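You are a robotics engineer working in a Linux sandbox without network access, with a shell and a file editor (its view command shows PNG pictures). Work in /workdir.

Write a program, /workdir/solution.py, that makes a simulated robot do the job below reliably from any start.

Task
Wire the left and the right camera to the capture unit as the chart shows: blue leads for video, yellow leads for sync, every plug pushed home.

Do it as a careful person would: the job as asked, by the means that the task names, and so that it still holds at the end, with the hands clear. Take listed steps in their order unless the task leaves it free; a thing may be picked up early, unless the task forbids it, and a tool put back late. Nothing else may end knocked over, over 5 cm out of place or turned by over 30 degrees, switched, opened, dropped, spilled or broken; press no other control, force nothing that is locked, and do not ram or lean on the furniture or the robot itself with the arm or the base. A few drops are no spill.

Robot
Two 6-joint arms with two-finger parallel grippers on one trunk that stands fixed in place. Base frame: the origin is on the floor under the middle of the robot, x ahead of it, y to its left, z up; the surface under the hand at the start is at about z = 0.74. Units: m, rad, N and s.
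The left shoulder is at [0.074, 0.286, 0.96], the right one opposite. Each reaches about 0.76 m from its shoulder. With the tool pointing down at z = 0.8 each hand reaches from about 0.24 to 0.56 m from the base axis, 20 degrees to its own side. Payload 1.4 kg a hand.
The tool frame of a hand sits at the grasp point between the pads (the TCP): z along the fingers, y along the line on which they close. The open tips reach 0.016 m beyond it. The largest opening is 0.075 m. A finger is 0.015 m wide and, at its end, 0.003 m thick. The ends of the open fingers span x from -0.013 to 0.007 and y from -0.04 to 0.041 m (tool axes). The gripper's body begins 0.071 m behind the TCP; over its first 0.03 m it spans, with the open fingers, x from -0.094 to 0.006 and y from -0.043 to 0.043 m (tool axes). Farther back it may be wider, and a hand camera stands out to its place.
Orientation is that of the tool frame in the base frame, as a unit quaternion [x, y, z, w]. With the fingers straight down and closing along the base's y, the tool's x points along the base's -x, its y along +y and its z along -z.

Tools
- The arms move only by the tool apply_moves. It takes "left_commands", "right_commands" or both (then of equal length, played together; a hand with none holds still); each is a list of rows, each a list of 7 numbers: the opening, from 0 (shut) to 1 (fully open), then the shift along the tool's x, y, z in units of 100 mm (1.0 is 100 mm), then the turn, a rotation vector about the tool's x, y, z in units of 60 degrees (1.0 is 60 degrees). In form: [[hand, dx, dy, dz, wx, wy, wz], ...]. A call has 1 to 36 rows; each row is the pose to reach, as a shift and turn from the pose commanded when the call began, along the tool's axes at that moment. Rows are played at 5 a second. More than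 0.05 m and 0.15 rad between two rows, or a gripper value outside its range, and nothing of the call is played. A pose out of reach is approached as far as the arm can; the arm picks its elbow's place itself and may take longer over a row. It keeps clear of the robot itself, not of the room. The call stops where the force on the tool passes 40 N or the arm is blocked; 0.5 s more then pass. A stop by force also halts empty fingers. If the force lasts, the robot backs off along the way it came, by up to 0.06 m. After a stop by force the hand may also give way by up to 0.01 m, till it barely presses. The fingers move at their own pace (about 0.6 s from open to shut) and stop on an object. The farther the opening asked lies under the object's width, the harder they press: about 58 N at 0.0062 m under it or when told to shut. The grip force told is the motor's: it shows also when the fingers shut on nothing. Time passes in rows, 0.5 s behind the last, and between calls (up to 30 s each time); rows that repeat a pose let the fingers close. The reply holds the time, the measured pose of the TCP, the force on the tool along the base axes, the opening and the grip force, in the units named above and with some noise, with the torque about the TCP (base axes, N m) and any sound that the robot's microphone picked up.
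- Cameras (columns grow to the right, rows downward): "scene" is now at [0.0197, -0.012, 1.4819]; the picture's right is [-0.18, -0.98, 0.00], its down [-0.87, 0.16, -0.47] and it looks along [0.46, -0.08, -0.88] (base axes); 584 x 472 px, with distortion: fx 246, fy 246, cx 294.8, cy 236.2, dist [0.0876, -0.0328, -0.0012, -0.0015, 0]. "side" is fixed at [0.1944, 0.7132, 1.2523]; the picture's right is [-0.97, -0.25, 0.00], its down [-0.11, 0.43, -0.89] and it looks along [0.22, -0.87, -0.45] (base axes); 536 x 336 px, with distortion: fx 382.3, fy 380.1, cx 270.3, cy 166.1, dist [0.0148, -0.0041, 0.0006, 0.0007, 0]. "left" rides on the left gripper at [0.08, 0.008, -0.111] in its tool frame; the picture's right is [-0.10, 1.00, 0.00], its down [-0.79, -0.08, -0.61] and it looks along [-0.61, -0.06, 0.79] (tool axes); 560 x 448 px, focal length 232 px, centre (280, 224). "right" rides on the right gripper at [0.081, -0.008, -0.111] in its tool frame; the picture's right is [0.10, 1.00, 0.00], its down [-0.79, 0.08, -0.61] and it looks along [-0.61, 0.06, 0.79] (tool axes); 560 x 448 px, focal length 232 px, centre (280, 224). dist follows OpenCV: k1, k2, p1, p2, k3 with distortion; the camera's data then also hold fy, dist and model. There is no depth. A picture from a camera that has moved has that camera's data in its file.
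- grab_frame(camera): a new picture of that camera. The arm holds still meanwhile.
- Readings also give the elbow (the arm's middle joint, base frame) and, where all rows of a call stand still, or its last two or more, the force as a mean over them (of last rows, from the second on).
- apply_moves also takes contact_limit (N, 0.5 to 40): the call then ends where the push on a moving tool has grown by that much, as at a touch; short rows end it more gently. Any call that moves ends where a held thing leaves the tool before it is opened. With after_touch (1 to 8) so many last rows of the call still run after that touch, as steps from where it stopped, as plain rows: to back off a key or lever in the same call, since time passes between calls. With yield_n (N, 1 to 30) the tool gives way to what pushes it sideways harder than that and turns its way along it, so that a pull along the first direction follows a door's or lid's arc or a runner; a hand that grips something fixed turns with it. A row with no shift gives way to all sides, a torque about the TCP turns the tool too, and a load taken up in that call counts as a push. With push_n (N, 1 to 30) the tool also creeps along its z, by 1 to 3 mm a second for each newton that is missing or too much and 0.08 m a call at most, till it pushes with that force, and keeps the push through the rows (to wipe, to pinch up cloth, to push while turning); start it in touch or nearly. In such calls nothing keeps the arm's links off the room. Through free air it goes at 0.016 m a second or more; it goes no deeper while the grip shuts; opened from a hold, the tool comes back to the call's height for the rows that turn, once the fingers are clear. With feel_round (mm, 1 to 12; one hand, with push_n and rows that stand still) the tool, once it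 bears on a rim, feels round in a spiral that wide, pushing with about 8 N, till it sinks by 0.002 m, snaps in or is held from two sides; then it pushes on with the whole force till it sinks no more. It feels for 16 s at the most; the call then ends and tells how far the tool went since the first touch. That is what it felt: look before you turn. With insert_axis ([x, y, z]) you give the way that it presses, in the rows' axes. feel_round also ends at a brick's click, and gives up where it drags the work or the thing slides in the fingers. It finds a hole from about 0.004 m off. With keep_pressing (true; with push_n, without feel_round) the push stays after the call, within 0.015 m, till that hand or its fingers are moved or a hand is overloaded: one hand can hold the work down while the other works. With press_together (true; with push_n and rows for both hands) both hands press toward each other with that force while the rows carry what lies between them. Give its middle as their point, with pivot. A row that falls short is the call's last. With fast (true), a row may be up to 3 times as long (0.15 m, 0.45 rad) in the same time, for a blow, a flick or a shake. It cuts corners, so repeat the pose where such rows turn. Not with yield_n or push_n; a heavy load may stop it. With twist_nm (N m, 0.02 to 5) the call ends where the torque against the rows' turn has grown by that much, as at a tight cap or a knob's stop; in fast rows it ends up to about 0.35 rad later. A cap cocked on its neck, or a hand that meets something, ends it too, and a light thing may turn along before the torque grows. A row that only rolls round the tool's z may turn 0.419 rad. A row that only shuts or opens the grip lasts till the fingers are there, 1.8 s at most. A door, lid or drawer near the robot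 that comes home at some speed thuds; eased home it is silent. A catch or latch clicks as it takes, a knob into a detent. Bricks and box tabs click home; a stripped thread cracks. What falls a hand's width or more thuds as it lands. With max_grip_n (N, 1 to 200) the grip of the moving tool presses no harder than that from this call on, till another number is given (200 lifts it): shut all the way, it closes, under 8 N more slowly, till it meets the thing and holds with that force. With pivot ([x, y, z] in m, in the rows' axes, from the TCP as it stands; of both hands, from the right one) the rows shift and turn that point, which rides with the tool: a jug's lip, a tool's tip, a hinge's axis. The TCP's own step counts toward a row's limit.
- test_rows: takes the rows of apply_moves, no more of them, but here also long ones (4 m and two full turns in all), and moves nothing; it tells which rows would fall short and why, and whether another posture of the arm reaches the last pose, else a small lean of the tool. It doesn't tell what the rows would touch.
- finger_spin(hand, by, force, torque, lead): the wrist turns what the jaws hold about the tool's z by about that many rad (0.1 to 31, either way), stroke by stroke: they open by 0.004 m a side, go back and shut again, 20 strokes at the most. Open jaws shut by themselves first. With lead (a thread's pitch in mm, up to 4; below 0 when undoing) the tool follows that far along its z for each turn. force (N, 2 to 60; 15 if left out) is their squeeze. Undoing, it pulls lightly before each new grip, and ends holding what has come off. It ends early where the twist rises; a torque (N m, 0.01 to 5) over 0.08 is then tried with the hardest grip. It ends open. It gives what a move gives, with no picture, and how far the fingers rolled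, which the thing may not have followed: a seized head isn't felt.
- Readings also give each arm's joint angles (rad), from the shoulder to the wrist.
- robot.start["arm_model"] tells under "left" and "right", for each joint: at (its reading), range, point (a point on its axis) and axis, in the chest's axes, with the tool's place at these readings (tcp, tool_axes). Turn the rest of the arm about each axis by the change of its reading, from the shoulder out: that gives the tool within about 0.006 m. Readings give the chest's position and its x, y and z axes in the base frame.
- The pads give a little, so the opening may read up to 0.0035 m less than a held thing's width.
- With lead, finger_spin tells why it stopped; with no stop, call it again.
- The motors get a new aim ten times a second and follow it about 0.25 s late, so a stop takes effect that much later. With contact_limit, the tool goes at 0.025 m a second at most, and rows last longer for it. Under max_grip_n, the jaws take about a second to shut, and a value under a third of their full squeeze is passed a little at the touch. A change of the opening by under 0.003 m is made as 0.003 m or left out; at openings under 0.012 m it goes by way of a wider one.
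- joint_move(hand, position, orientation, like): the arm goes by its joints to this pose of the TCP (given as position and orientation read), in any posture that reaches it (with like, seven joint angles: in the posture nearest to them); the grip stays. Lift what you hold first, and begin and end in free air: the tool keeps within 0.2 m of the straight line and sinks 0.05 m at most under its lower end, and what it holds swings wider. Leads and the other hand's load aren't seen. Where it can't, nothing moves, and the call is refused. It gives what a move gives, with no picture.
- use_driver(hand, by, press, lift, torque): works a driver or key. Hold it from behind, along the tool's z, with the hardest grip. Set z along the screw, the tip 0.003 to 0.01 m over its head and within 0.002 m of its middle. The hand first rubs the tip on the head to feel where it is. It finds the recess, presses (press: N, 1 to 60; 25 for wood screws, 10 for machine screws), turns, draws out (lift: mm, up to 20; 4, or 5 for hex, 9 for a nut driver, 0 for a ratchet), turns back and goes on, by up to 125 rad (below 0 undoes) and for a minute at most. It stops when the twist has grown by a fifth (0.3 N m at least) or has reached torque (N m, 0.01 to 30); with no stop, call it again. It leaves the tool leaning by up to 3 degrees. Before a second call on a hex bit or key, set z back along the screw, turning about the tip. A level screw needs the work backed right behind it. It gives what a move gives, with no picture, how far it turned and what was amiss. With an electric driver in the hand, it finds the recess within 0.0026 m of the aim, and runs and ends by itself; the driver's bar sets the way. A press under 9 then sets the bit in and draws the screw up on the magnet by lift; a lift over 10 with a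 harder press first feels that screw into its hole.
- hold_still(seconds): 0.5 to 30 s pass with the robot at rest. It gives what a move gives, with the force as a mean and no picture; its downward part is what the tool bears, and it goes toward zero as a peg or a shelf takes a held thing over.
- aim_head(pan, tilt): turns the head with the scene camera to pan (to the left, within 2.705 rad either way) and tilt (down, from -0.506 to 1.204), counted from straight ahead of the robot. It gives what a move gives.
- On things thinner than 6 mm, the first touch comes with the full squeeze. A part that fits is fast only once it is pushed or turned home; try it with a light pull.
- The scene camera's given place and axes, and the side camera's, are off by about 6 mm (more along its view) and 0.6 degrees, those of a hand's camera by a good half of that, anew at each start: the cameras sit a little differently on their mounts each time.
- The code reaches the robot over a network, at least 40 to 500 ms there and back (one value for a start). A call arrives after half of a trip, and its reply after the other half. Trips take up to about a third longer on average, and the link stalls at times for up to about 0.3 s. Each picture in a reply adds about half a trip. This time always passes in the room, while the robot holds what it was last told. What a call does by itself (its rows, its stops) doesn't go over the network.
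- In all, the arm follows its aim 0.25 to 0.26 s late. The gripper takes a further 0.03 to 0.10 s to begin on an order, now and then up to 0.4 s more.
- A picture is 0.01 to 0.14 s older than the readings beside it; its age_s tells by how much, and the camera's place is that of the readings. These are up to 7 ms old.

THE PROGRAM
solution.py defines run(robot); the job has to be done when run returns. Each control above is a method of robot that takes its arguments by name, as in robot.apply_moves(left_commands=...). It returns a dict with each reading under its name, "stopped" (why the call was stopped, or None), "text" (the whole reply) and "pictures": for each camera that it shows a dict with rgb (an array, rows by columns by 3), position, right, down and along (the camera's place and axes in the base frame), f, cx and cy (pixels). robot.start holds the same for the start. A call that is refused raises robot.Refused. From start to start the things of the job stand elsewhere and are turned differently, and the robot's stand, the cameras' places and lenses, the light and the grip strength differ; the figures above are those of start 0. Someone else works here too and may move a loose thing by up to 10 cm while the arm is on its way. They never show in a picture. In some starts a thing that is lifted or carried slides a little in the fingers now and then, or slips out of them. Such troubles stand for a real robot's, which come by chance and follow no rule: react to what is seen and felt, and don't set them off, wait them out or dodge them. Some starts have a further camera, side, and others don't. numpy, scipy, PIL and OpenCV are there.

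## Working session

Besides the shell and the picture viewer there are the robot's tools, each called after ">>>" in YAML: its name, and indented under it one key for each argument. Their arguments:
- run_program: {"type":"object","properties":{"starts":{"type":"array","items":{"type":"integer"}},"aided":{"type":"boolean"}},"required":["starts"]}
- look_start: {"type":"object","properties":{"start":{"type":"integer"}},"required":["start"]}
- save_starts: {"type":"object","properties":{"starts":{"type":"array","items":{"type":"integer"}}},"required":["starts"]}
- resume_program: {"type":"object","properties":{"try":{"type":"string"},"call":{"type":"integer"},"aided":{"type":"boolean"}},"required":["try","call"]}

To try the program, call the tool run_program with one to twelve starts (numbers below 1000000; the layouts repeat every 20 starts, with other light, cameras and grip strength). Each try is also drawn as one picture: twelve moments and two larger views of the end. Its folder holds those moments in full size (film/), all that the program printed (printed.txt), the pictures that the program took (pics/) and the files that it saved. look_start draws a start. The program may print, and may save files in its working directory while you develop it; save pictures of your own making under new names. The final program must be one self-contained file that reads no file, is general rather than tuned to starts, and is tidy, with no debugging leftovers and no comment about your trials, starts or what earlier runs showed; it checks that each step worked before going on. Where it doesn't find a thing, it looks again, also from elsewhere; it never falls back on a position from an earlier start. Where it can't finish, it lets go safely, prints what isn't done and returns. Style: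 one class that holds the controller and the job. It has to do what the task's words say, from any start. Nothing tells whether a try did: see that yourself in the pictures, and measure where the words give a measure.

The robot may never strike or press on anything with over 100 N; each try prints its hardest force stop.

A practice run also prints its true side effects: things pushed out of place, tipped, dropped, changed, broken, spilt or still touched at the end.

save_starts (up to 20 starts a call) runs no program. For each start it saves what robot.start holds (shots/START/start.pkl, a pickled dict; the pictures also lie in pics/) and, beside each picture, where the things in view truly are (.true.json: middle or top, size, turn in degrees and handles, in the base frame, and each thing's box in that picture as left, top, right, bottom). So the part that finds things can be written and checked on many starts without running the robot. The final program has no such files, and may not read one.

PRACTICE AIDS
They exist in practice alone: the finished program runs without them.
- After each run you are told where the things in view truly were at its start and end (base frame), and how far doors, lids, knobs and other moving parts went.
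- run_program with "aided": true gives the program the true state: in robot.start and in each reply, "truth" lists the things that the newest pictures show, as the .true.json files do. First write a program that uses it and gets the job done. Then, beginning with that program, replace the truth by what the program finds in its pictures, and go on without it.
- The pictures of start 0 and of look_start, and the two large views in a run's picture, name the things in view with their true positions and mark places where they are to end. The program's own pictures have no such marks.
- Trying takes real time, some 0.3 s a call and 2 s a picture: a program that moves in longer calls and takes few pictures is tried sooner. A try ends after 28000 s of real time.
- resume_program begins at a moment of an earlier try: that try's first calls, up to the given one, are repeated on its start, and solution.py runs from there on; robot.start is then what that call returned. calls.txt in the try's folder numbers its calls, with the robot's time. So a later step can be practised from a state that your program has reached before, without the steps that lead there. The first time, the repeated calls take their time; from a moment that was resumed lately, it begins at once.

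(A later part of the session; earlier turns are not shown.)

```bash
cd /workdir; cat src/p5_grips.py src/p6_motion.py
```

```text
# ---------------------------------------------------------------- grips
# A grip is taken on a spot: a level frame on the table under a plug or a cable, with x along the lead.
# Its style is the hand's turn from the spot, its lean forward and its tilt sideways, in degrees.

LEAN = 35                 # at this lean the fingers' front edge stands about upright
PLUG_IN_STYLES = [(turn, LEAN, 0) for turn in (0, 10, -10, 20, -20)]
CARRY_STYLES = list(product((0, 180, 15, -15, 165, -165), (LEAN, 10), (0, 14, -14, 25, -25)))
HOVER = Z * 0.035
GRIPPED_WIDTH = {VIDEO: 0.0152, SYNC: 0.0124}
SOCKETS = [(device, hand, kind) for kind in (VIDEO, SYNC) for hand in HANDS for device in ("camera", "unit")]


def socket_name(socket):
    device, hand, kind = socket
    return f"the {hand} {KIND_NAME[kind]} socket of the {device}"


def partner(socket):
    """The socket that the chart joins to this one."""
    return ("unit" if socket[0] == "camera" else "camera", *socket[1:])


def plug_spot(plug):
    return level_pose([*carry(plug, -X * 0.015)[:2], TABLE], heading(plug))


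def cable_spot(path, index):
    along = path[index - 1] - path[index + 1]
    return level_pose([*path[index, :2], TABLE], np.arctan2(along[1], along[0]))


def grip_pose(spot, style=(0, LEAN, 0), opening=0.0):
    """The hand astride a spot, with its lower fingertip on the table."""
    turn, lean, tilt = np.radians(style)
    return (spot @ level_pose(Z * abs(np.sin(tilt)) * (opening / 2 + 0.003), turn) @ frame(0, rotation(X * tilt))
            @ hand_pose(-X * 0.006, 0, lean) @ frame(-FINGER_TIP))


USUAL_HOLD = inverse(grip_pose(plug_spot(np.eye(4)))) @ frame(Z * (TABLE + PLUG_HEIGHT))


def hand_points(opening):
    """Points on the outside of the fingers, the gripper's body and the camera, in the tool's frame."""
    fingers = [(x, side * (opening / 2 + np.interp(-z, -FINGER_BACK[:, 2], FINGER_BACK[:, 1])), z)
               for z in np.linspace(0.016, -0.062, 14) for side in (1, -1)
               for x in np.linspace(np.interp(-z, -FINGER_FRONT[:, 2], FINGER_FRONT[:, 0]), 0.006, 4)]
    body = [(x, y, -0.071) for x in np.linspace(-0.094, 0.006, 7) for y in np.linspace(-0.043, 0.043, 7)]
    return np.vstack([fingers, body, box_corners([[0.06, -0.028, -0.13], [0.10, 0.028, -0.095]])])


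def trunk_room(arm, q):
    """How far the hand is from the place where the robot stops it short of its own body."""
    outmost = np.vstack([box_corners([[-0.094, -0.043, -0.071], [0.006, 0.043, -0.071]]),
                         [[0.006, 0.018, 0.016], [0.006, -0.018, 0.016], arm.mount[:3, 3]]])
    return carry(forward(arm, q)[0], outmost)[:, 0].min() - 0.195


def lead_points(lead):
    """Rows of x, y and radius of discs that cover a lead as seen from above."""
    cable = np.vstack([lead.path, (lead.path[1:] + lead.path[:-1]) / 2])
    plugs = np.vstack([carry(end.pose, np.outer([-0.022, -0.014, -0.006, 0.005], X)) for end in lead.ends])
    return np.vstack([np.c_[cable[:, :2], np.full(len(cable), CABLE_RADIUS)],
                      np.c_[plugs[:, :2], np.full(len(plugs), 0.009)]])


def side_room(spot, clutter, back=0.014, front=0.010):
    """How far to either side of a spot the table is free of discs, from so far behind it to so far before it."""
    along, aside = ((clutter[:, :2] - spot[:2, 3]) @ spot[:2, :2]).T
    beyond = np.maximum(np.maximum(along - front, -back - along) - clutter[:, 2], 0)
    return np.min(np.abs(aside) - clutter[:, 2] + 5 * beyond, initial=1.0)


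def path_from(lead, end):
    return lead.path if end is lead.ends[0] else lead.path[::-1]


# ---------------------------------------------------------------- the job

TRAVEL_HEIGHT = TABLE + 0.135
ROW_UNITS = np.r_[[0.1] * 3, [np.pi / 3] * 3]
# Where a plug is aimed, across and up from the socket's middle, try after try.
SEARCH = np.array([(0, 0.5), (0, 0.5), (0, 0.5), (0, 2.3), (0, -1.3), (0, 0.5), (1.8, 0.5), (-1.8, 0.5)]) / 1000
# The pushes that drive a plug home: their force, and the height of its line above the socket.
PUSHES = [(20, -0.006), (24, -0.006), (29, -0.006), (29, -0.012), (35, -0.006), (35, 0.0)]
SURVEY_SHIFTS = np.array([(0, 0, 0), (0, 0.08, 0), (0.02, -0.05, 0.02)])
ROUNDS = 24


class Setback(Exception):
    """A step did not work; the job goes on from a fresh look."""


class Wiring:
    """The controller of both arms and the job that they do."""

    def __init__(self, robot):
        self.robot = robot
        self.arms = {hand: new_arm(robot.start, hand) for hand in HANDS}
        self.rig = None
        self.leads = []
        self.depths = {}          # for each socket with a plug in it, how far that is from home
        self.tried = []           # the grips taken since a plug last went home
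        self.grip = None          # the grip in use
        self.snapped = False

    # ------------------------------------------------------------ moving

    def note(self, reply):
        for hand, arm in self.arms.items():
            read = frame(reply[hand + "_position"], quaternion_axes(reply[hand + "_orientation"]))
            note_joints(arm, np.array(reply[hand + "_joint angles"])[MOVING_JOINTS], read)
            arm.width, arm.force = reply[hand + "_grip_width"], np.array(reply[hand + "_contact_force"])
        self.snapped |= "snap" in str(reply.get("heard"))
        return reply

    def anchor(self, arm):
        """Make the commanded pose known: it becomes the pose that the motors have."""
        aim = np.clip(arm.q, arm.limits[:, 0] + 0.01, arm.limits[:, 1] - 0.01)
        pose = forward(arm, aim)[0]
        turn = rotation_vector(pose[:3, :3] @ rotation(Y * np.pi))
        angle = np.linalg.norm(turn)
        (x, y, z), w = turn * np.sinc(angle / 2 / np.pi) / 2, np.cos(angle / 2)
        arm.aim = aim
        with suppress(self.robot.Refused):
            self.note(self.robot.joint_move(hand=arm.hand, position=pose[:3, 3].tolist(), orientation=[-z, w, x, -y],
                                            like=np.insert(aim, 2, 0.0).tolist()))

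    def play(self, arm, aims, pace=0.04):
        """Send the motors' aim through these joint angles; tells whether it got to the end."""
        path = [arm.aim]
        for aim in aims:
            aim = np.clip(aim, arm.limits[:, 0] + 0.002, arm.limits[:, 1] - 0.002)
            speeds = np.array([forward(arm, q)[1] @ (aim - path[-1]) for q in np.linspace(path[-1], aim, 5)])
            rows = max(np.linalg.norm(speeds[:, :3], axis=1).max() / pace,
                       np.linalg.norm(speeds[:, 3:], axis=1).max() / 0.135)
            path += list(np.linspace(path[-1], aim, int(rows) + 2)[1:])
        path = path[1:]
        while path:
            back = inverse(forward(arm, arm.aim)[0])
            steps = [untwist(back @ forward(arm, q)[0]) for q in path[:36]]
            count = next((i for i, step in enumerate(steps) if np.linalg.norm(step[3:]) > 1.6), len(steps))
            rows = [[arm.opening, *(step / ROW_UNITS).tolist()] for step in steps[:count]]
            reply = self.note(self.robot.apply_moves(**{arm.hand + "_commands": rows}))
            if reply["stopped"] or "out of reach" in reply["text"] or np.abs(arm.q - path[count - 1]).max() > 0.25:
                for each in self.arms.values():     # a stop resets the commands of both arms
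                    self.anchor(each)
                return False
            arm.aim, path = path[count - 1], path[count:]
        return True

    def aim_for(self, arm, q, way):
        """The aim that draws the links to q when they come there this way."""
        return q + np.where(way > 0, arm.trail[1] + BACKLASH, arm.trail[0] - BACKLASH)

    def joints_for(self, arm, pose, near=None):
        q = solve_joints(arm, pose, near)
        if joint_margin(arm, q) < 0:
            raise Setback(f"a pose is out of the {arm.hand} arm's reach")
        return q

    def follow(self, arm, path, pace=0.04, rest=3):
        """Draw the links through these joint angles; tells the way that each was last drawn."""
        aims, last, way = [arm.aim], arm.q - arm.slack, np.zeros(6)
        for q in path:
            moves = np.abs(q - last) > 0.0007
            way = np.where(moves, q - last, way)
            aims.append(np.where(moves, self.aim_for(arm, q, way), aims[-1]))
            last = np.where(moves, q, last)
        if self.play(arm, aims[1:] + aims[-1:] * rest, pace):
            return way
        if np.abs(arm.q - path[-1]).max() > 0.06:
            raise Setback(f"the {arm.hand} arm was stopped")
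        return np.zeros(6)

    def line(self, arm, pose, step=0.02):
        """Joint angles along the straight way from here to this pose."""
        start, path = true_tool(arm), [arm.q - arm.slack]
        gap = pose_gap(start, pose)
        for part in np.linspace(0, 1, int(np.linalg.norm(gap[:3]) / step) + 2)[1:]:
            between = frame(start[:3, 3] + part * gap[:3], rotation(part * gap[3:]) @ start[:3, :3])
            path.append(self.joints_for(arm, between, path[-1]))
        return path[1:]

    def glide(self, arm, pose):
        self.follow(arm, self.line(arm, pose), 0.025)

    def creep(self, arm, pose, step, learn=False):
        """One slow, even stroke: the sticky joints land better so than after small corrections."""
        before = arm.q
        way = self.follow(arm, self.line(arm, pose, step), 0.012)
        for row, sign in enumerate((-1, 1) if learn else ()):
            trail = sign * np.clip(sign * (arm.aim - arm.q), 0.1 * STICTION, STICTION + 0.015)
            drawn = (sign * way > 0) & (sign * (arm.q - before) > 0.008)
            arm.trail[row] += 0.5 * drawn * (trail - arm.trail[row])

    def travel(self, arm, pose):
        """Go to a pose by way of a height that is clear of everything."""
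        def raised(q):
            for height in TRAVEL_HEIGHT - np.array([0, 0.02, 0.04]):
                tool = shifted(true_tool(arm, q), X * max(0.0, -trunk_room(arm, q)))
                high = solve_joints(arm, shifted(tool, Z * max(0.0, height - tool[2, 3])), q)
                if joint_margin(arm, high) >= 0:
                    return high
            return q
        arm.trim = np.eye(4)
        goal = self.joints_for(arm, pose)
        up, over = raised(arm.q), raised(goal)
        self.follow(arm, [up, up, *map(raised, np.linspace(up, over, 4)[1:-1]), over, over, goal])

    def press(self, arm, goal, point, force):
        """Push for a moment toward a pose; each joint is aimed as far beyond it as its share of the force needs."""
        jacobian, tool = true_jacobian(arm), true_tool(arm)
        q = self.joints_for(arm, goal, arm.q)
        aim = self.aim_for(arm, q, np.linalg.solve(jacobian, np.r_[force, 0, 0, 0]))
        torques = jacobian.T @ np.r_[force, np.cross(point - tool[:3, 3], force)]
        self.play(arm, [aim + torques / STIFFNESS] * 3 + [aim] * 2, 0.045)

    def set_opening(self, arm, width):
        arm.opening = float(np.clip(width / FULL_OPENING, 0, 1))
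        if not self.play(arm, [arm.aim] * 3):
            self.play(arm, [arm.aim] * 3)

    def inner_first(self):
        return sorted(self.arms.values(), key=lambda arm: SIDE[arm.hand] * true_tool(arm)[1, 3])

    def park(self, arm):
        arm.opening = 1.0
        self.view_pose(arm, (0.27, 0.44, 0.97), 0, 30)

    # ------------------------------------------------------------ looking

    def look(self, arm):
        picture = self.robot.grab_frame(camera=arm.hand)["pictures"][arm.hand]
        view = new_view(picture, arm.gains)
        view.pose, view.hidden = true_camera(arm), grown(gripper_mask(view, arm.mount, arm.width), 4)
        view.colours = lead_colours(view)
        return view

    def measure_mount(self, arm, picture):
        """Find how the camera sits on the hand from the outline of the open fingers."""
        view = new_view(picture)
        fit = fit_outline(view, edges_outline(view, finger_edges(arm.width)), inverse(nominal_mount(arm.hand)),
                          spread(0.003, 0.35), [10, 8, 5, 3, 2, 2])
        if fit.share > 0.5:
            arm.mount = inverse(fit.pose)
        view.pose, view.hidden = true_camera(arm), grown(gripper_mask(view, arm.mount, arm.width), 8)
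        arm.gains = colour_gains(view)
        return fit.share > 0.5

    def search_rig(self, view):
        """Where the rig seems to stand in this picture, found without knowing it beforehand."""
        for roll, pitch in ((0, 0), (1, 0), (-1, 0), (0, 1), (0, -1), (1, 1), (1, -1), (-1, 1), (-1, -1)):
            fits = [(fit_rig(view, guess, spread(0.01, 4), [6, 5, 3, 2, 2]), guess)
                    for guess in rig_guesses(view, np.radians([5.0 * roll, 5.0 * pitch, 0]), 4)]
            fit, guess = max(fits, key=lambda pair: pair[0].hits)
            if fit.hits > 150 and fit.share > 0.65:
                return view.pose @ fit.pose @ inverse(view.pose) @ guess
        return None

    def sight_rig(self, arm, view, start=np.zeros(6)):
        """Correct the arm's model, and the picture's pose, by the rig as the picture shows it."""
        covariance = camera_covariance(arm)
        blur = view.f * np.sqrt(np.trace(covariance[:3, :3]) / 0.2 ** 2 + np.trace(covariance[3:, 3:]))
        fit = fit_rig(view, self.rig, 2 * covariance, [int(np.clip(2 * blur, 3, 6)), 3, 2, 2], start)
        if fit.hits < 25 or fit.share < 0.45:
            return False
        view.pose = view.pose @ inverse(fit.pose)
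        calibrate(arm, view.pose, fit.information)
        return True

    def view_pose(self, arm, place, lean, yaw=0.0):
        """Go to a pose that is given for the left arm, and mirrored for the right."""
        self.travel(arm, hand_pose(np.multiply(place, [1, SIDE[arm.hand], 1]), np.radians(yaw) * SIDE[arm.hand],
                                   np.radians(lean)))

    def view_from(self, arm, place, lean, yaw=0.0):
        self.view_pose(arm, place, lean, yaw)
        return self.look(arm)

    def find_rig(self, arm):
        """Find the rig with this arm's camera and calibrate the arm on it."""
        for place, lean in (((0.42, 0.20, 0.98), 15), ((0.40, 0.16, 0.94), 30), ((0.36, 0.26, 1.02), 20)):
            view = self.view_from(arm, place, lean)
            seen = self.search_rig(view)
            if seen is not None:
                if self.rig is None:
                    self.rig = level_pose([*seen[:2, 3], TABLE], heading(seen))
                if self.sight_rig(arm, view, untwist(inverse(view.pose) @ seen @ inverse(self.rig) @ view.pose)):
                    return
        raise Setback(f"the {arm.hand} camera does not find the capture unit")

    def get_ready(self):
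        """Calibrate both arms."""
        for arm in self.arms.values():
            self.anchor(arm)
        for arm in self.inner_first():
            self.view_pose(arm, (0.30, 0.30, 0.99), 0)
        for arm in self.arms.values():
            self.find_rig(arm)
            self.sight_rig(arm, self.view_from(arm, (0.42, 0.20, 0.86), 35, -15))
            self.sight_rig(arm, self.view_from(arm, (0.36, 0.25, 0.88), 25, 45))
            self.view_pose(arm, (0.30, 0.30, 0.99), 0)

    def socket_pose(self, socket):
        return self.rig @ frame(socket_place(*socket))

    def plug_depth(self, views, socket):
        """How far the plug in a socket is from home, or None if there is none."""
        kind, mouth = socket[2], self.socket_pose(socket)
        if colour_evidence(views, kind)(carry(mouth, patch(-0.025, -0.013, 0, 0.004))).mean() < 0.6:
            return None
        fits = [fit_plug(view, kind, mouth @ frame(-X * out), [0.002, 0.0005, 0.0005], [1, 1, 1], [3, 2, 2])
                for view in views for out in (0, 0.005, 0.010)]
        return -(inverse(mouth) @ max(fits, key=lambda fit: fit.hits).pose)[0, 3]

    def survey(self, shift):
        """Look the table over from four places, and find the leads and what is in the sockets."""
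        views = []
        for arm in self.inner_first():
            arm.opening = 1.0
            for place, lean in (((0.42, 0.20, 0.98), 15), ((0.30, 0.24, 0.99), 0)):
                views.append(self.view_from(arm, place + shift, lean))
                self.sight_rig(arm, views[-1])
        self.depths = {socket: depth for socket in SOCKETS if (depth := self.plug_depth(views, socket)) is not None}
        for view in views:
            for box in RIG_BOXES:
                mask = np.zeros_like(view.hidden)
                fill_hull(mask, pixels(view, carry(self.rig, box_corners(box))))
                view.hidden |= grown(mask, 2)
        tints = table_map(views, 0.005)
        self.leads = [lead for kind in (VIDEO, SYNC) for lead in find_leads(
            views, tints[kind], kind, {socket: self.socket_pose(socket) for socket in self.depths if socket[2] == kind})]
```

```bash
cd /workdir; cat src/p7_handling.py
```

```text
    # ------------------------------------------------------------ taking and leaving the leads

    def hover(self, grip):
        """Bring the hand over its grip, with the other arm out of the way, and look."""
        for arm in self.arms.values():
            if arm is not grip.arm:
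                self.park(arm)
        self.grip, grip.arm.opening = grip, grip.opening / FULL_OPENING
        self.travel(grip.arm, shifted(grip.pose, HOVER + Z * 0.01))
        self.creep(grip.arm, shifted(grip.pose, Z * 0.022), 0.004, learn=True)
        return self.look(grip.arm)

    def touch_down(self, arm, pose):
        """Lower the fingertips till something stops them; tells how far above the pose that was."""
        for depth in (0.003, 0.006, 0.009):
            self.creep(arm, shifted(pose, -Z * depth), 0.003)
            low = (carry(true_tool(arm), FINGER_TIP) - carry(pose, FINGER_TIP))[2]
            self.trace('touch', depth, pose_gap(pose, true_tool(arm)), arm.force / 1000)
            if low + depth > 0.0025 or arm.force[2] > 9:
                break
        if arm.force[2] > 12:
            self.play(arm, [(arm.q + arm.aim) / 2])
        arm.trim = arm.trim @ inverse(true_camera(arm)) @ shifted(true_camera(arm), -Z * min(low, 0.004))
        return low

    def land_on_plug(self, grip):
        """Set the open fingers down astride a plug on the table; gives the plug's pose."""
        arm, kind, view = grip.arm, grip.lead.kind, self.hover(grip)
        fits = [fit_plug(view, kind, grip.end.pose @ frame([x, y, 0]), [0.005, 0.005, 0.001], [2, 2, 6], [8, 5, 3, 2])
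                for x, y in product((0, -0.008, 0.008), (0, -0.006, 0.006))]
        fit = max(fits, key=lambda fit: fit.hits * fit.share)
        self.trace('hover', fit.hits, fit.share, untwist(inverse(grip.end.pose) @ fit.pose))
        if fit.hits < 25 or fit.share < 0.5:
            raise Setback(f"a {KIND_NAME[kind]} plug is no longer where it was seen")
        plug, bias = fit.pose, np.zeros(3)
        for _ in range(3):
            grip.pose = grip_pose(plug_spot(plug), grip.style, grip.opening)
            low = self.touch_down(arm, shifted(grip.pose, bias))
            # The table's true height tells where along the line of sight the plug lies.
            sight, rise = plug[:3, 3] - view.pose[:3, 3], min(low, 0.004)
            plug = shifted(plug, sight * (TABLE + PLUG_HEIGHT + rise - plug[2, 3]) / sight[2] - Z * rise)
            view = self.look(arm)
            fit = fit_plug(view, kind, plug, [0.003, 0.003, 0.0007], [2, 2, 4], [6, 4, 3, 2])
            plug = fit.pose
            miss = pose_gap(grip_pose(plug_spot(plug), grip.style, grip.opening), true_tool(arm))[:3] * [1, 1, 0]
            along, aside, _ = miss @ plug[:3, :3]
            self.trace('down', fit.hits, fit.share, fit.step, np.array([along, aside, low]))
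            if fit.hits < 15 or fit.share < 0.4:
                raise Setback(f"a {KIND_NAME[kind]} plug is not between the fingers")
            if abs(aside) < 0.0055 and (-0.005 < along < 0.0035 and low < 0.0055 if grip.direct
                                        else abs(along) < 0.007 and low < 0.009):
                return plug
            bias -= 0.5 * miss
            self.glide(arm, shifted(grip.pose, HOVER))
        raise Setback("the fingers do not land beside the plug")

    def grasp_plug(self, grip):
        """Take hold of a plug on the table; gives its pose in the tool's frame."""
        arm, plug = grip.arm, self.land_on_plug(grip)
        plug = inverse(true_tool(arm)) @ plug
        for _ in range(3):
            self.set_opening(arm, 0)
            self.trace('shut', arm.width)
            spare = arm.width - GRIPPED_WIDTH[grip.lead.kind]
            if (-0.0012 if grip.direct else -0.004) < spare < 0.0012:
                along = plug[:3, 0] * [1, 0, 1] / np.linalg.norm(plug[[0, 2], 0])
                return frame(carry(plug, -X * 0.019) * [1, 0, 1] + 0.019 * along,
                             np.column_stack([along, Y, np.cross(along, Y)]))
            self.set_opening(arm, grip.opening)
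            if spare > 0 and not grip.direct:       # another cable is caught too: grip above it
                self.creep(arm, shifted(true_tool(arm), Z * 0.005), 0.002)
        raise Setback("the fingers did not close on the plug as they should")

    def grasp_cable(self, grip):
        kind, view = grip.lead.kind, self.hover(grip)
        asides = np.arange(-0.008, 0.0081, 0.001)
        stripe = patch(-0.012, 0.012, 0, 0.002) + Z * CABLE_RADIUS
        uv = pixels(view, carry(grip.spot, stripe + np.outer(asides, Y)[:, None]))
        seen = in_sight(view, uv)
        cover = (sample(view.colours[kind], uv) * seen).sum(1) / np.maximum(seen.sum(1), 15)
        self.trace('cable', cover.max(), asides[cover.argmax()])
        if cover.max() < 0.5:
            raise Setback(f"a {KIND_NAME[kind]} cable is no longer where it was seen")
        grip.pose = shifted(grip.pose, grip.spot[:3, 1] * asides[cover > 0.9 * cover.max()].mean())
        if self.touch_down(grip.arm, grip.pose) > 0.007:
            raise Setback("the fingers came down on something")
        self.set_opening(grip.arm, 0)
        self.trace('shut', grip.arm.width)
        if not 0.0015 < grip.arm.width < 0.0065:
            raise Setback("the fingers did not close on the cable")

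    def release(self, arm, opening):
        """Open the fingers where they are, and rise."""
        self.play(arm, [arm.q])
        self.set_opening(arm, opening)
        self.glide(arm, shifted(true_tool(arm), Z * 0.04))

    def shift(self, grip, goal):
        """Carry a plug or a cable low over the table to this pose of the hand, and leave it there."""
        arm = grip.arm
        self.grasp_cable(grip) if grip.index else self.grasp_plug(grip)
        goal = shifted(goal, Z * np.clip(pose_gap(grip.pose, true_tool(arm))[2], 0, 0.008))
        self.glide(arm, shifted(grip.pose, Z * 0.022))
        self.glide(arm, shifted(goal, Z * 0.022))
        self.creep(arm, shifted(goal, Z * 0.001), 0.006)
        self.release(arm, grip.opening)

    def let_go(self):
        """After a setback: lay what is held back on the table, and bring the hand up."""
        grip, self.grip = self.grip, None
        if grip is None:
            return
        arm = grip.arm
        with suppress(Setback):
            if arm.opening == 0 and arm.width > 0.0015 and true_tool(arm)[2, 3] > grip.pose[2, 3] + 0.012:
                self.travel(arm, shifted(grip.pose, HOVER))
                self.creep(arm, shifted(grip.pose, Z * 0.003), 0.006)
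        with suppress(Setback):
            self.release(arm, grip.opening)

    # ------------------------------------------------------------ plugging in

    def hand_at(self, socket, depth, aside=(0, 0)):
        """The hand's pose that has the held plug's tip so deep in a socket."""
        return self.socket_pose(socket) @ frame([depth - NOSE_LENGTH, *aside]) @ inverse(self.grip.held)

    def tip_depth(self, socket):
        return carry(inverse(self.socket_pose(socket)) @ true_tool(self.grip.arm) @ self.grip.held, X * NOSE_LENGTH)[0]

    def push(self, socket, depth, force, height=0.0):
        mouth = self.socket_pose(socket)
        self.press(self.grip.arm, self.hand_at(socket, depth), mouth[:3, 3] + Z * height, force * mouth[:3, 0])
        self.trace('push', force, untwist(inverse(mouth) @ true_tool(self.grip.arm) @ self.grip.held @ frame(X * NOSE_LENGTH)), self.snapped)

    def sight_plug(self, socket, doubt=0.0002, touching=False):
        """Look at the rig and at how the plug sits in the fingers; doubt is how unsure that is along the plug."""
        arm, kind = self.grip.arm, socket[2]
        view = self.look(arm)
        if abs(arm.width - GRIPPED_WIDTH[kind]) > 0.002:
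            raise Setback("the plug has slipped from the fingers")
        if not self.sight_rig(arm, view):
            raise Setback("the sockets are not in sight")
        view.hidden[:] = 0
        guess = true_tool(arm) @ self.grip.held
        if touching:        # the tip is at the face: that tells where along the line of sight the plug is
            sight = guess[:3, 3] - view.pose[:3, 3]
            self.trace('face', np.array([self.tip_depth(socket)]))
            guess = shifted(guess, -sight * self.tip_depth(socket) / (sight @ self.rig[:3, 0]))
        fits = [fit_plug(view, kind, guess @ twist([0, 0, up, 0, pitch, 0]), [doubt, 0.0005, 0.0015], [1, 4, 1], [5, 3, 2, 2])
                for up, pitch in product((0, -0.004, 0.004), (0, -0.15, 0.15))]
        fit = max(fits, key=lambda fit: fit.hits * (1.25 if fit is fits[0] else 1))
        self.grip.held = inverse(true_tool(arm)) @ fit.pose
        slid = untwist(inverse(USUAL_HOLD) @ self.grip.held)
        room = self.hand_room(self.hand_at(socket, NOSE_LENGTH), arm.width)
        self.trace('held', [f is fit for f in fits].index(True), fit.hits, fit.share, fit.step, slid, np.array([room]))
        if fit.hits < 18 or slid[0] > 0.014 or abs(slid[4]) > 0.3 or room < 0.001:
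            raise Setback("the plug has slid in the fingers")

    def feel_face(self, socket):
        """Touch the face above the socket with the plug's tip."""
        self.sight_plug(socket, 0.001)
        for depth in (0.008, 0.016):
            self.creep(self.grip.arm, self.hand_at(socket, depth, (0, 0.013)), 0.004)
            self.trace('feel', depth, np.array([self.tip_depth(socket)]), self.grip.arm.force / 1000)
            if self.tip_depth(socket) < depth - 0.004:
                return self.sight_plug(socket, touching=True)

    def enter(self, socket, aside):
        """One stroke at a socket; tells whether the tip has gone in."""
        arm = self.grip.arm
        self.glide(arm, self.hand_at(socket, -0.03, aside))
        self.creep(arm, self.hand_at(socket, -0.012, aside), 0.004, learn=True)
        self.sight_plug(socket)
        self.snapped = False
        self.creep(arm, self.hand_at(socket, 0.004, aside), 0.002)
        self.trace('stroke', aside, untwist(inverse(self.socket_pose(socket)) @ true_tool(arm) @ self.grip.held @ frame(X * NOSE_LENGTH)))
        self.push(socket, 0.008, 8, -0.003)
        return self.tip_depth(socket) > 0.0022

    def pull_out(self, socket):
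        for force in (8, 14, 20, 26):
            self.push(socket, 0.003, -force, 0.006)
            if self.tip_depth(socket) < 0.002:
                return
        self.release(self.grip.arm, self.grip.opening)
        raise Setback(f"a plug sticks in {socket_name(socket)}")

    def plug_in(self, grip, socket):
        """Take a plug from the table, find its socket's opening and push the plug till it snaps home."""
        arm = grip.arm
        grip.held = self.grasp_plug(grip)
        self.travel(arm, self.hand_at(socket, -0.04, (0, 0.013)))
        try:
            for attempt, aside in enumerate(SEARCH):
                if attempt in (0, 2, 5):
                    if attempt:
                        self.glide(arm, self.hand_at(socket, -0.03, (0, 0.013)))
                    self.feel_face(socket)
                if self.enter(socket, aside):
                    for force, height in PUSHES:
                        self.push(socket, NOSE_LENGTH, force, height)
                        if self.snapped:
                            self.tried = []
                            return self.release(arm, 0.027)
                    self.pull_out(socket)
            raise Setback(f"the plug does not go into {socket_name(socket)}")
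        except Setback:
            if arm.opening == 0:
                self.glide(arm, shifted(true_tool(arm), -0.03 * self.rig[:3, 0]))
            raise

    def unplug(self, socket):
        """Draw a plug out of its socket and lay it on the table before it."""
        arm, mouth = self.arms_for(socket)[0], self.socket_pose(socket)
        pose = mouth @ frame(-X * self.depths[socket]) @ inverse(USUAL_HOLD)
        grip = Record(arm=arm, pose=pose, opening=0.027, held=USUAL_HOLD)
        self.sight_rig(arm, self.hover(grip))
        self.creep(arm, pose, 0.003)
        self.set_opening(arm, 0)
        if abs(arm.width - GRIPPED_WIDTH[socket[2]]) > 0.002:
            raise Setback(f"the fingers did not close on the plug in {socket_name(socket)}")
        self.pull_out(socket)
        self.glide(arm, self.hand_at(socket, -0.04))
        grip.pose = grip_pose(plug_spot(mouth @ frame(-X * 0.07)))
        self.glide(arm, shifted(grip.pose, HOVER))
        self.creep(arm, shifted(grip.pose, Z * 0.002), 0.006)
        self.release(arm, grip.opening)
```

```bash
cd /workdir; cat src/p8_plan.py src/p9_run.py; cat dev/hooks.py dev/x_job.py; cat dev/t17.py dev/mkcases.py; ls dev dev/cases runs
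```

```text
    # ------------------------------------------------------------ choosing what to do

    def reaches(self, arm, pose, spare=0.0):
        q = solve_joints(arm, pose)
        return joint_margin(arm, q) > 0.05 + 10 * spare and trunk_room(arm, q) > spare

    def arms_for(self, socket):
        """The arms that can bring a plug to this socket, the one on its side first."""
        mouth = self.socket_pose(socket)
        return [arm for arm in sorted(self.arms.values(), key=lambda arm: -SIDE[arm.hand] * mouth[1, 3]) if all(
            self.reaches(arm, mouth @ frame(X * depth) @ inverse(USUAL_HOLD), 0.005) for depth in (-0.06, 0.005))]

    def hand_room(self, pose, opening):
        """How far the hand is from the rig and from the plugs in it, at this pose and above it."""
        points = carry(inverse(self.rig) @ pose, hand_points(opening))[:, None]
        boxes = np.array(RIG_BOXES + [socket_place(*socket) + [[-0.045, -0.008, 0], [0, 0.008, 0.007]]
                                      for socket in self.depths])
        outside = np.maximum(np.maximum(boxes[:, 0] - Z - points, points - boxes[:, 1]), 0)
        return np.linalg.norm(outside, axis=2).min()

    def fits(self, arm, pose, opening, spare=0.0):
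        """Whether the hand can come down to this pose."""
        return (self.hand_room(pose, opening) > 0.006 + spare
                and all(self.reaches(arm, shifted(pose, up), spare) for up in (0, HOVER + Z * 0.01)))

    def clutter(self, lead):
        return np.vstack([np.zeros((0, 3))] + [lead_points(other) for other in self.leads if other is not lead])

    def wishes(self, lead):
        """The loose plugs of a lead, each with a cost and a socket that it may go to."""
        loose = sorted((end for end in lead.ends if not end.socket), key=lambda end: end.pose[1, 3])
        for end in lead.ends:
            if end.socket:
                return [(-0.7, other, partner(end.socket)) for other in loose if partner(end.socket) not in self.depths]
        # The leads nearest to the rig go first, since the loops of the wired ones cover that place.
        middle, wishes = carry(inverse(self.rig), lead.path).mean(0), []
        for hand in HANDS:
            if all(socket[1:] != (hand, lead.kind) for socket in self.depths):
                inner, outer = loose[::SIDE[hand]]
                cost = -8 * middle[0] - 2 * SIDE[hand] * middle[1]
                wishes += [(cost, outer, ("camera", hand, lead.kind)), (cost + 0.6, inner, ("unit", hand, lead.kind))]
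        return wishes

    def grips(self, lead, end, socket):
        """All grips that bring a plug nearer to its socket, each with a cost; they may yet be out of reach.

        A direct grip plugs it in. The others, on the plug or so many strides along its cable, move it on the table.
        """
        path, clutter, plugging = path_from(lead, end), self.clutter(lead), self.arms_for(socket)
        unsure = sum(other[2] == lead.kind for other in self.depths) in (1, 2) and np.interp(lead.lead_by, [0, 10], [1.5, 0])
        sorts = [(False, index, CARRY_STYLES, 1.0 + 0.01 * index + 0.3 * (index > 7) + 40 * (path[index, 2] - TABLE))
                 for index in range(3, len(path) - 12, 2)]
        if end.doubt is not None:
            sorts += [(True, 0, PLUG_IN_STYLES, unsure), (False, 0, CARRY_STYLES, 0.7)]
        for direct, index, styles, cost in sorts:
            spot = cable_spot(path, index) if index else plug_spot(end.pose)
            width = 2 * CABLE_RADIUS if index else GRIPPED_WIDTH[lead.kind]
            gap = side_room(spot, clutter) - width / 2
            if gap < 0.0075 and (direct or index):
                continue
            cost += np.interp(gap, [-0.003, 0, 0.007, 0.011, 0.015], [0.9, 0.45, 0.3, 0.1, 0])
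            alike = [other for other in self.tried if (other.direct, other.index > 0) == (direct, index > 0)]
            near = [other for other in alike if np.linalg.norm(other.spot[:3, 3] - spot[:3, 3]) < 0.015]
            cost += 0.15 * sum(other.socket == socket for other in alike) + 0.2 * len(near)
            for style, arm in product(styles, plugging if direct else self.arms.values()):
                turn, lean, tilt = style
                slant = abs(np.sin(np.radians(turn)))
                opening = width + 0.014 * slant + 2 * np.clip(gap - 0.007 - 0.007 * slant, 0.004, 0.005 if tilt else 0.008)
                yield Record(
                    lead=lead, end=end, socket=socket, direct=direct, index=index, spot=spot, arm=arm, style=style,
                    opening=opening, cost=cost + 0.5 * slant + 0.05 * (abs(turn) > 90) + 0.05 * (lean != LEAN)
                    + (0.03 if index else 0.012) * abs(tilt) + 0.6 * max(0, -SIDE[arm.hand] * spot[1, 3])
                    + 0.15 * sum((other.style, other.arm.hand) == (style, arm.hand) for other in near))

    def slack_left(self, lead, end, index, place):
        """How much cable is left over if this point of it is brought to a place."""
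        path = path_from(lead, end)
        if not any(other.socket for other in lead.ends):
            return 1.0
        return (len(path) - 6 - index) * STRIDE - np.linalg.norm(place[:2] - path[-6, :2])

    def better_spots(self, lead, end, socket):
        """Free spots nearby at which a plug would be easy to take for its socket, the best first."""
        spot, clutter, arms = plug_spot(end.pose), self.clutter(lead), self.arms_for(socket)
        trunk, steps, ranked = path_from(lead, end)[22], np.arange(-0.2, 0.21, 0.02), []
        for x, y, turn in product(steps, steps, np.radians(np.arange(-75, 76, 15))):
            goal = spot @ level_pose((x, y, 0), turn)
            chord, effort = goal[:2, 3] - trunk[:2], np.linalg.norm([x, y, 0.08 * turn]) + max(-x, 0)
            if (effort > 0.03 and chord @ goal[:2, 0] > 0.75 * np.linalg.norm(chord) and abs(goal[1, 3]) < 0.45
                    and 0.26 < goal[0, 3] < self.rig[0, 3] - 0.06 and self.slack_left(lead, end, 0, goal[:3, 3]) > 0.02):
                room = side_room(goal, clutter, 0.03, 0.025)
                if room > 0.018:
                    ranked.append((effort - 5 * min(room, 0.04), goal))
        goals = (goal for _, goal in sorted(ranked, key=lambda pair: pair[0])[:600]
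                 if any(self.fits(arm, grip_pose(goal), 0.03, 0.008) for arm in arms))
        return list(islice(goals, 60))

    def pulls(self, grip):
        """Shifts of a grip on the cable that would draw its plug into the open, the best first."""
        path, clutter, ranked = path_from(grip.lead, grip.end), self.clutter(grip.lead), []
        for count, angle in product((7, 10, 13, 16), np.radians([0, 30, -30, 60, -60, 85, -85])):
            way = -(grip.spot @ level_pose(0, angle))[:3, 0] * STRIDE
            track = np.vstack([path[:grip.index], path[grip.index] + np.outer(np.arange(count + 2), way)])
            plug, place = cable_spot(track, count) @ frame(X * (BODY_LENGTH - 0.015)), track[grip.index + count]
            room = min(side_room(plug, clutter) - 0.015, self.hand_room(grip_pose(plug), 0.03), 0.02)
            if room > 0 and place[0] > 0.25 and self.slack_left(grip.lead, grip.end, grip.index, place) > 0.02:
                ranked.append((0.0005 * count - room - 0.1 * min(self.rig[0, 3] - place[0], 0.12), count * way))
        return [shift for _, shift in sorted(ranked, key=lambda pair: pair[0])]

    def faults(self):
        """The sockets whose plug is not home, or whose lead runs to a wrong socket."""
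        faults = [socket for socket, depth in self.depths.items() if depth > 0.0022]
        for lead in self.leads:
            first, second = sorted((end.socket or () for end in lead.ends))
            if first and second != partner(first) and lead.lead_by > 15:
                faults.append(second)
        return faults

    def advance(self):
        """Do the most promising thing: put a fault right, put a plug in, or move one to where that can be done."""
        for socket in self.faults():
            if self.arms_for(socket):
                self.trace('UNPLUG', socket)
                return self.unplug(socket)
        spots, options = {}, [(cost + grip.cost, grip) for lead in self.leads for cost, end, socket in self.wishes(lead)
                              for grip in self.grips(lead, end, socket)]
        for cost, grip in sorted(options, key=lambda option: option[0]):
            grip.pose = grip_pose(grip.spot, grip.style, grip.opening)
            if not self.fits(grip.arm, grip.pose, grip.opening):
                continue
            if grip.direct:
                self.tried.append(grip)
                self.trace('PLUG IN', round(cost, 2), grip.socket, grip.arm.hand, grip.style, grip.opening, grip.end.pose[:3, 3], np.degrees(heading(grip.end.pose)).round())
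                return self.plug_in(grip, grip.socket)
            if grip.index > 7:
                goals = [shifted(grip.pose, shift) for shift in self.pulls(grip)]
            else:
                wish = (id(grip.end), grip.socket)
                if wish not in spots:
                    spots[wish] = self.better_spots(grip.lead, grip.end, grip.socket)
                goals = [spot @ inverse(plug_spot(grip.end.pose)) @ grip.pose for spot in spots[wish]]
            for goal in goals:
                if self.fits(grip.arm, goal, grip.opening, 0.003):
                    self.tried.append(grip)
                    self.trace('SHIFT', round(cost, 2), grip.socket, grip.arm.hand, grip.index, grip.style, grip.opening, grip.end.pose[:3, 3], np.degrees(heading(grip.end.pose)).round(), pose_gap(grip.pose, goal))
                    return self.shift(grip, goal)
        raise Setback("no plug can be taken as the leads lie")

    def trace(self, *a):
        pass

    def work(self):
        self.note(self.robot.start)
        for arm in self.arms.values():
            self.measure_mount(arm, self.robot.start["pictures"][arm.hand])
        ready, setbacks = False, 0
        for _ in range(ROUNDS):
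            try:
                if not ready:
                    self.get_ready()
                    ready = True
                self.survey(SURVEY_SHIFTS[setbacks % len(SURVEY_SHIFTS)])
                if len(self.depths) == len(SOCKETS) and not self.faults():
                    break
                self.advance()
                self.grip, setbacks = None, 0
            except Setback as setback:
                print("Setback:", setback)
                self.trace('SETBACK', setback)
                setbacks += self.grip is None
                self.let_go()
        for arm in self.inner_first():
            with suppress(Setback):
                self.park(arm)
        for socket in SOCKETS:
            if socket not in self.depths or socket in self.faults():
                print("Not done:", socket_name(socket), "is not wired as the chart shows")


def run(robot):
    Wiring(robot).work()


import pickle, time
np.set_printoptions(precision=4, suppress=True, linewidth=200)


class Logged:
    def __init__(s, robot):
        s.r, s.start, s.Refused, s.log = robot, robot.start, robot.Refused, []

    def __getattr__(s, name):
        def call(**kw):
            try:
                reply = getattr(s.r, name)(**kw)
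            except s.r.Refused as e:
                s.log.append((name, kw, {'refused': str(e)}))
                raise
            keep = dict(reply)
            if keep.get('pictures'):
                keep['pictures'] = {k: {**p, 'rgb': cv2.imencode('.png', np.asarray(p['rgb']))[1]} for k, p in keep['pictures'].items()}
            s.log.append((name, kw, keep))
            return reply
        return call

    def save(s):
        pickle.dump((dict(s.start), s.log), open('log.pkl', 'wb'))


def draw_survey(w, tints, name):
    im = np.ascontiguousarray(np.clip(np.dstack([tints[VIDEO] * 255, tints[SYNC] * 220 + tints[VIDEO] * 110, tints[SYNC] * 255]) * 0.7, 0, 255).astype(np.uint8))
    mp = lambda p: tuple(((p[:2] - MAP_CORNER) / MAP_STEP).round().astype(int)[::-1].tolist())
    for b in RIG_BOXES:
        cv2.polylines(im, [cv2.convexHull(np.array([mp(p) for p in carry(w.rig, box_corners(b))]))], True, (255, 255, 255), 1)
    for i, L in enumerate(w.leads):
        col = [(0, 0, 255), (0, 255, 0), (255, 0, 255), (255, 255, 255)][i]
        cv2.polylines(im, [np.array([mp(p) for p in L.path])], False, col, 1)
        for e in L.ends:
            P = e.pose
            cv2.arrowedLine(im, mp(P[:3, 3] - P[:3, 0] * .028), mp(P[:3, 3] + P[:3, 0] * .013), col if e.doubt is not None else (128, 128, 128), 1, tipLength=.3)
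    cv2.imwrite(name, im[::-1, ::-1][20:265, 40:580])


_table_map = table_map
def table_map(views, height):
    out = _table_map(views, height)
    if len(views) > 1:
        Dev.tints, Dev.views = out, views
    return out


class Dev(Wiring):
    n = 0

    def trace(self, *a):
        print(len(self.robot.log), *[(x * 1000).round(1) if isinstance(x, np.ndarray) else round(x, 4) if isinstance(x, float) else x for x in a], file=self.out, flush=True)

    def look(self, arm):
        v = Wiring.look(self, arm); v.call = len(self.robot.log) - 1
        return v

    def survey(self, shift):
        Wiring.survey(self, shift)
        self.states.append(dict(call=len(self.robot.log), rig=self.rig, seated=set(self.depths), depths=dict(self.depths), leads=self.leads, tried=[Record(**{**vars(g), 'arm': Record(hand=g.arm.hand), 'lead': None}) for g in self.tried], arms=copy.deepcopy(self.arms),
                                views=[(v.call, v.pose, np.packbits(v.hidden > 0)) for v in Dev.views]))
        draw_survey(self, Dev.tints, 'map%02d.png' % self.n)
        self.trace('SURVEY', self.n, ' | '.join('%d c%.0f by%.0f %s' % (L.kind, L.cost - sum(e.doubt for e in L.ends if e.socket), L.lead_by, ''.join('S' if e.socket else 'H' if e.doubt is None else 'p' for e in L.ends)) for L in self.leads), np.array(list(self.depths.values())))
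        self.n += 1


import copy
def run(robot):
    robot = Logged(robot)
    w = Dev(robot); w.out = open('trace.txt', 'w'); w.states = []
    try:
        w.work()
    finally:
        robot.save(); w.out.close(); pickle.dump(w.states, open('states.pkl', 'wb'))
        print('seated', len(w.depths), 'surveys', w.n)
from st import *
import glob
def case(f):
    c=pickle.load(open(f,'rb'))
    for v in c['views']: v.colours={k:x.astype(np.float32)/255 for k,x in v.colours.items()}
    return c
if __name__=='__main__':
    T=[];F=[];miss=[]
    for f in sorted(glob.glob('cases/*.pkl')):
        c=case(f); tints=table_map(c['views'],0.005)
        for k in (VIDEO,SYNC):
            P=[p for kk,p in c['plugs'] if kk==k and 0.73<p[2]<0.775]; got=set()
            for pose,sc in plug_guesses(tints[k]):
                m=carry(pose,-X*0.0125); d=[np.linalg.norm((m-p)[:2]) for p in P]
                if d and min(d)<0.012 and np.argmin(d) not in got: T.append(sc); got.add(np.argmin(d))
                else: F.append((round(sc,2),f[6:-4],k,(min(d)*1000).round() if d else None))
            miss+=[(f[6:-4],k,p.round(3)) for i,p in enumerate(P) if i not in got]
    print('true',np.sort(T)[:30].round(2),np.percentile(T,[25,50,75])); print('false',len(F),[(float(a),b,c,d and float(d)) for a,b,c,d in sorted(F,key=lambda x:-x[0])[:30]]); print('miss',miss)
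    c=case('cases/14_0_03.pkl'); print(c['leads'])
"""collect surveys with truth (in my world frame) for tracer tests"""
from st import *
import os
os.makedirs('/workdir/dev/cases',exist_ok=True)
for a in sys.argv[1:]:
    n,s=map(int,a.split(':')[:2]); which=eval(a.split(':')[2]) if a.count(':')>1 else None
    st,L=load(rundir(s,n))
    S=pickle.load(open(rundir(s,n)+'/states.pkl','rb'))
    seat=[t['centre'] for e in L for t in (e[2].get('truth') or []) if 'plug' in t['name'] and t['centre'][2] in (0.8,0.795) and abs(abs(t['yaw'])-90)<2]
    face=np.percentile([p[0] for p in seat],80)+0.012
    offs=np.array([socket_place(*k)[1] for k in SOCKETS]); ys=np.array([p[1] for p in seat if abs(p[0]+0.012-face)<0.002]); g=S[0]['rig'][1,3]+np.arange(-0.017,0.017,0.001)+S[0]['rig'][0,3]*0
    g=S[0]['rig'][1,3]+np.arange(-0.03,0.03,0.001)
    y0=min(g,key=lambda y:np.minimum(np.abs(ys[:,None]-y-offs).min(1),0.005).sum())
    for e in states(s,n,which):
        W=e['rig']@inverse(frame([face,y0,TABLE])); leads={}
        for v in e['V']:
            cur=None
            for t in L[v.call][2]['truth']:
                if 'lead' in t['name']: leads[(t['name'],tuple(np.round(t['centre'],2)))]=(VIDEO if 'video' in t['name'] else SYNC, carry(W,np.array(t['corners'])[[0,2]]),carry(W,t['centre']))
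        plugs={tuple(np.round(t['centre'],2)):(VIDEO if 'video' in t['name'] else SYNC,carry(W,t['centre'])) for v in e['V'] for t in L[v.call][2]['truth'] if 'plug' in t['name']}
        views=e['V']
        for view in views:
            for box in RIG_BOXES:
                mask = np.zeros_like(view.hidden); fill_hull(mask, pixels(view, carry(e['rig'], box_corners(box)))); view.hidden |= grown(mask, 2)
            view.colours={k:(c*255).astype(np.uint8) for k,c in view.colours.items()}; view.rgb=None; view.channels=None
        pickle.dump(dict(views=views,rig=e['rig'],seated=e['seated'],leads=list(leads.values()),plugs=list(plugs.values()),arms=e['arms']),open(f'/workdir/dev/cases/{n}_{s}_{e["k"]:02d}.pkl','wb'))
    print(a,face,y0)
dev:
E.pkl
E2.pkl
a1.py
a2.py
a3.py
a4.py
a5.py
a6.py
a7.py
a8.py
ba.py
ba2.py
base.py
base2.py
cache0.pkl
cache1.pkl
cache10.pkl
cache11.pkl
cache12.pkl
cache13.pkl
cache14.pkl
cache15.pkl
cache16.pkl
cache17.pkl
cache18.pkl
cache19.pkl
cache2.pkl
cache3.pkl
cache4.pkl
cache5.pkl
cache6.pkl
cache7.pkl
cache8.pkl
cache9.pkl
cases
hooks.py
layouts.pkl
lib.py
logs.py
maps.py
mkcases.py
mont.py
old
pics.py
plugviews.pkl
rp.py
show.py
st.py
stats.py
t1.py
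t10.py
t11.py
t12.py
t13.py
t14.py
t15.py
t16.py
t17.py
t2.py
t3.py
t4.py
t5.py
t6.py
t7.py
t8.py
t9.py
v1.py
v2.py
v3.py
v4.py
vis0.py
x_body.py
x_job.py
x_lever.py
x_pick.py
x_push.py
x_survey.py
x_tol.py

dev/cases:
11_0_01.pkl
11_0_03.pkl
11_0_05.pkl
11_0_07.pkl
11_0_09.pkl
11_0_11.pkl
11_0_13.pkl
14_0_00.pkl
14_0_01.pkl
14_0_02.pkl
14_0_03.pkl
14_0_04.pkl
14_0_05.pkl
14_0_06.pkl
14_0_07.pkl
14_0_08.pkl
14_0_09.pkl
14_0_10.pkl
14_0_11.pkl
14_0_12.pkl
14_0_15.pkl
14_0_16.pkl
14_0_22.pkl
14_0_23.pkl
14_1_00.pkl
14_1_01.pkl
14_1_02.pkl
14_1_03.pkl
14_1_04.pkl
14_1_05.pkl
14_1_06.pkl
14_1_07.pkl
14_1_08.pkl
14_1_09.pkl
14_1_10.pkl
14_1_11.pkl
14_5_00.pkl
14_5_01.pkl
14_5_02.pkl
14_5_03.pkl
14_5_04.pkl
14_5_05.pkl
14_5_06.pkl
14_5_07.pkl
14_5_08.pkl
14_8_00.pkl
14_8_01.pkl
14_8_02.pkl
14_8_03.pkl
14_8_04.pkl
14_8_05.pkl
14_8_06.pkl
14_8_07.pkl
14_8_08.pkl
14_8_09.pkl
14_8_10.pkl

runs:
002_start0
003_start0
004_start0
005_start0
005_start1
005_start2
005_start3
005_start4
005_start5
005_start6
005_start7
005_start8
005_start9
006_start10
006_start11
006_start12
006_start13
006_start14
006_start15
006_start16
006_start17
006_start18
006_start19
007_start12
007_start8
008_start12
008_start16
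008_start8
009_start8
010_start8
011_start0
011_start1
011_start5
011_start8
012_start0
013_start0
013_start1
013_start5
013_start8
014_start0
014_start1
014_start5
014_start8
```

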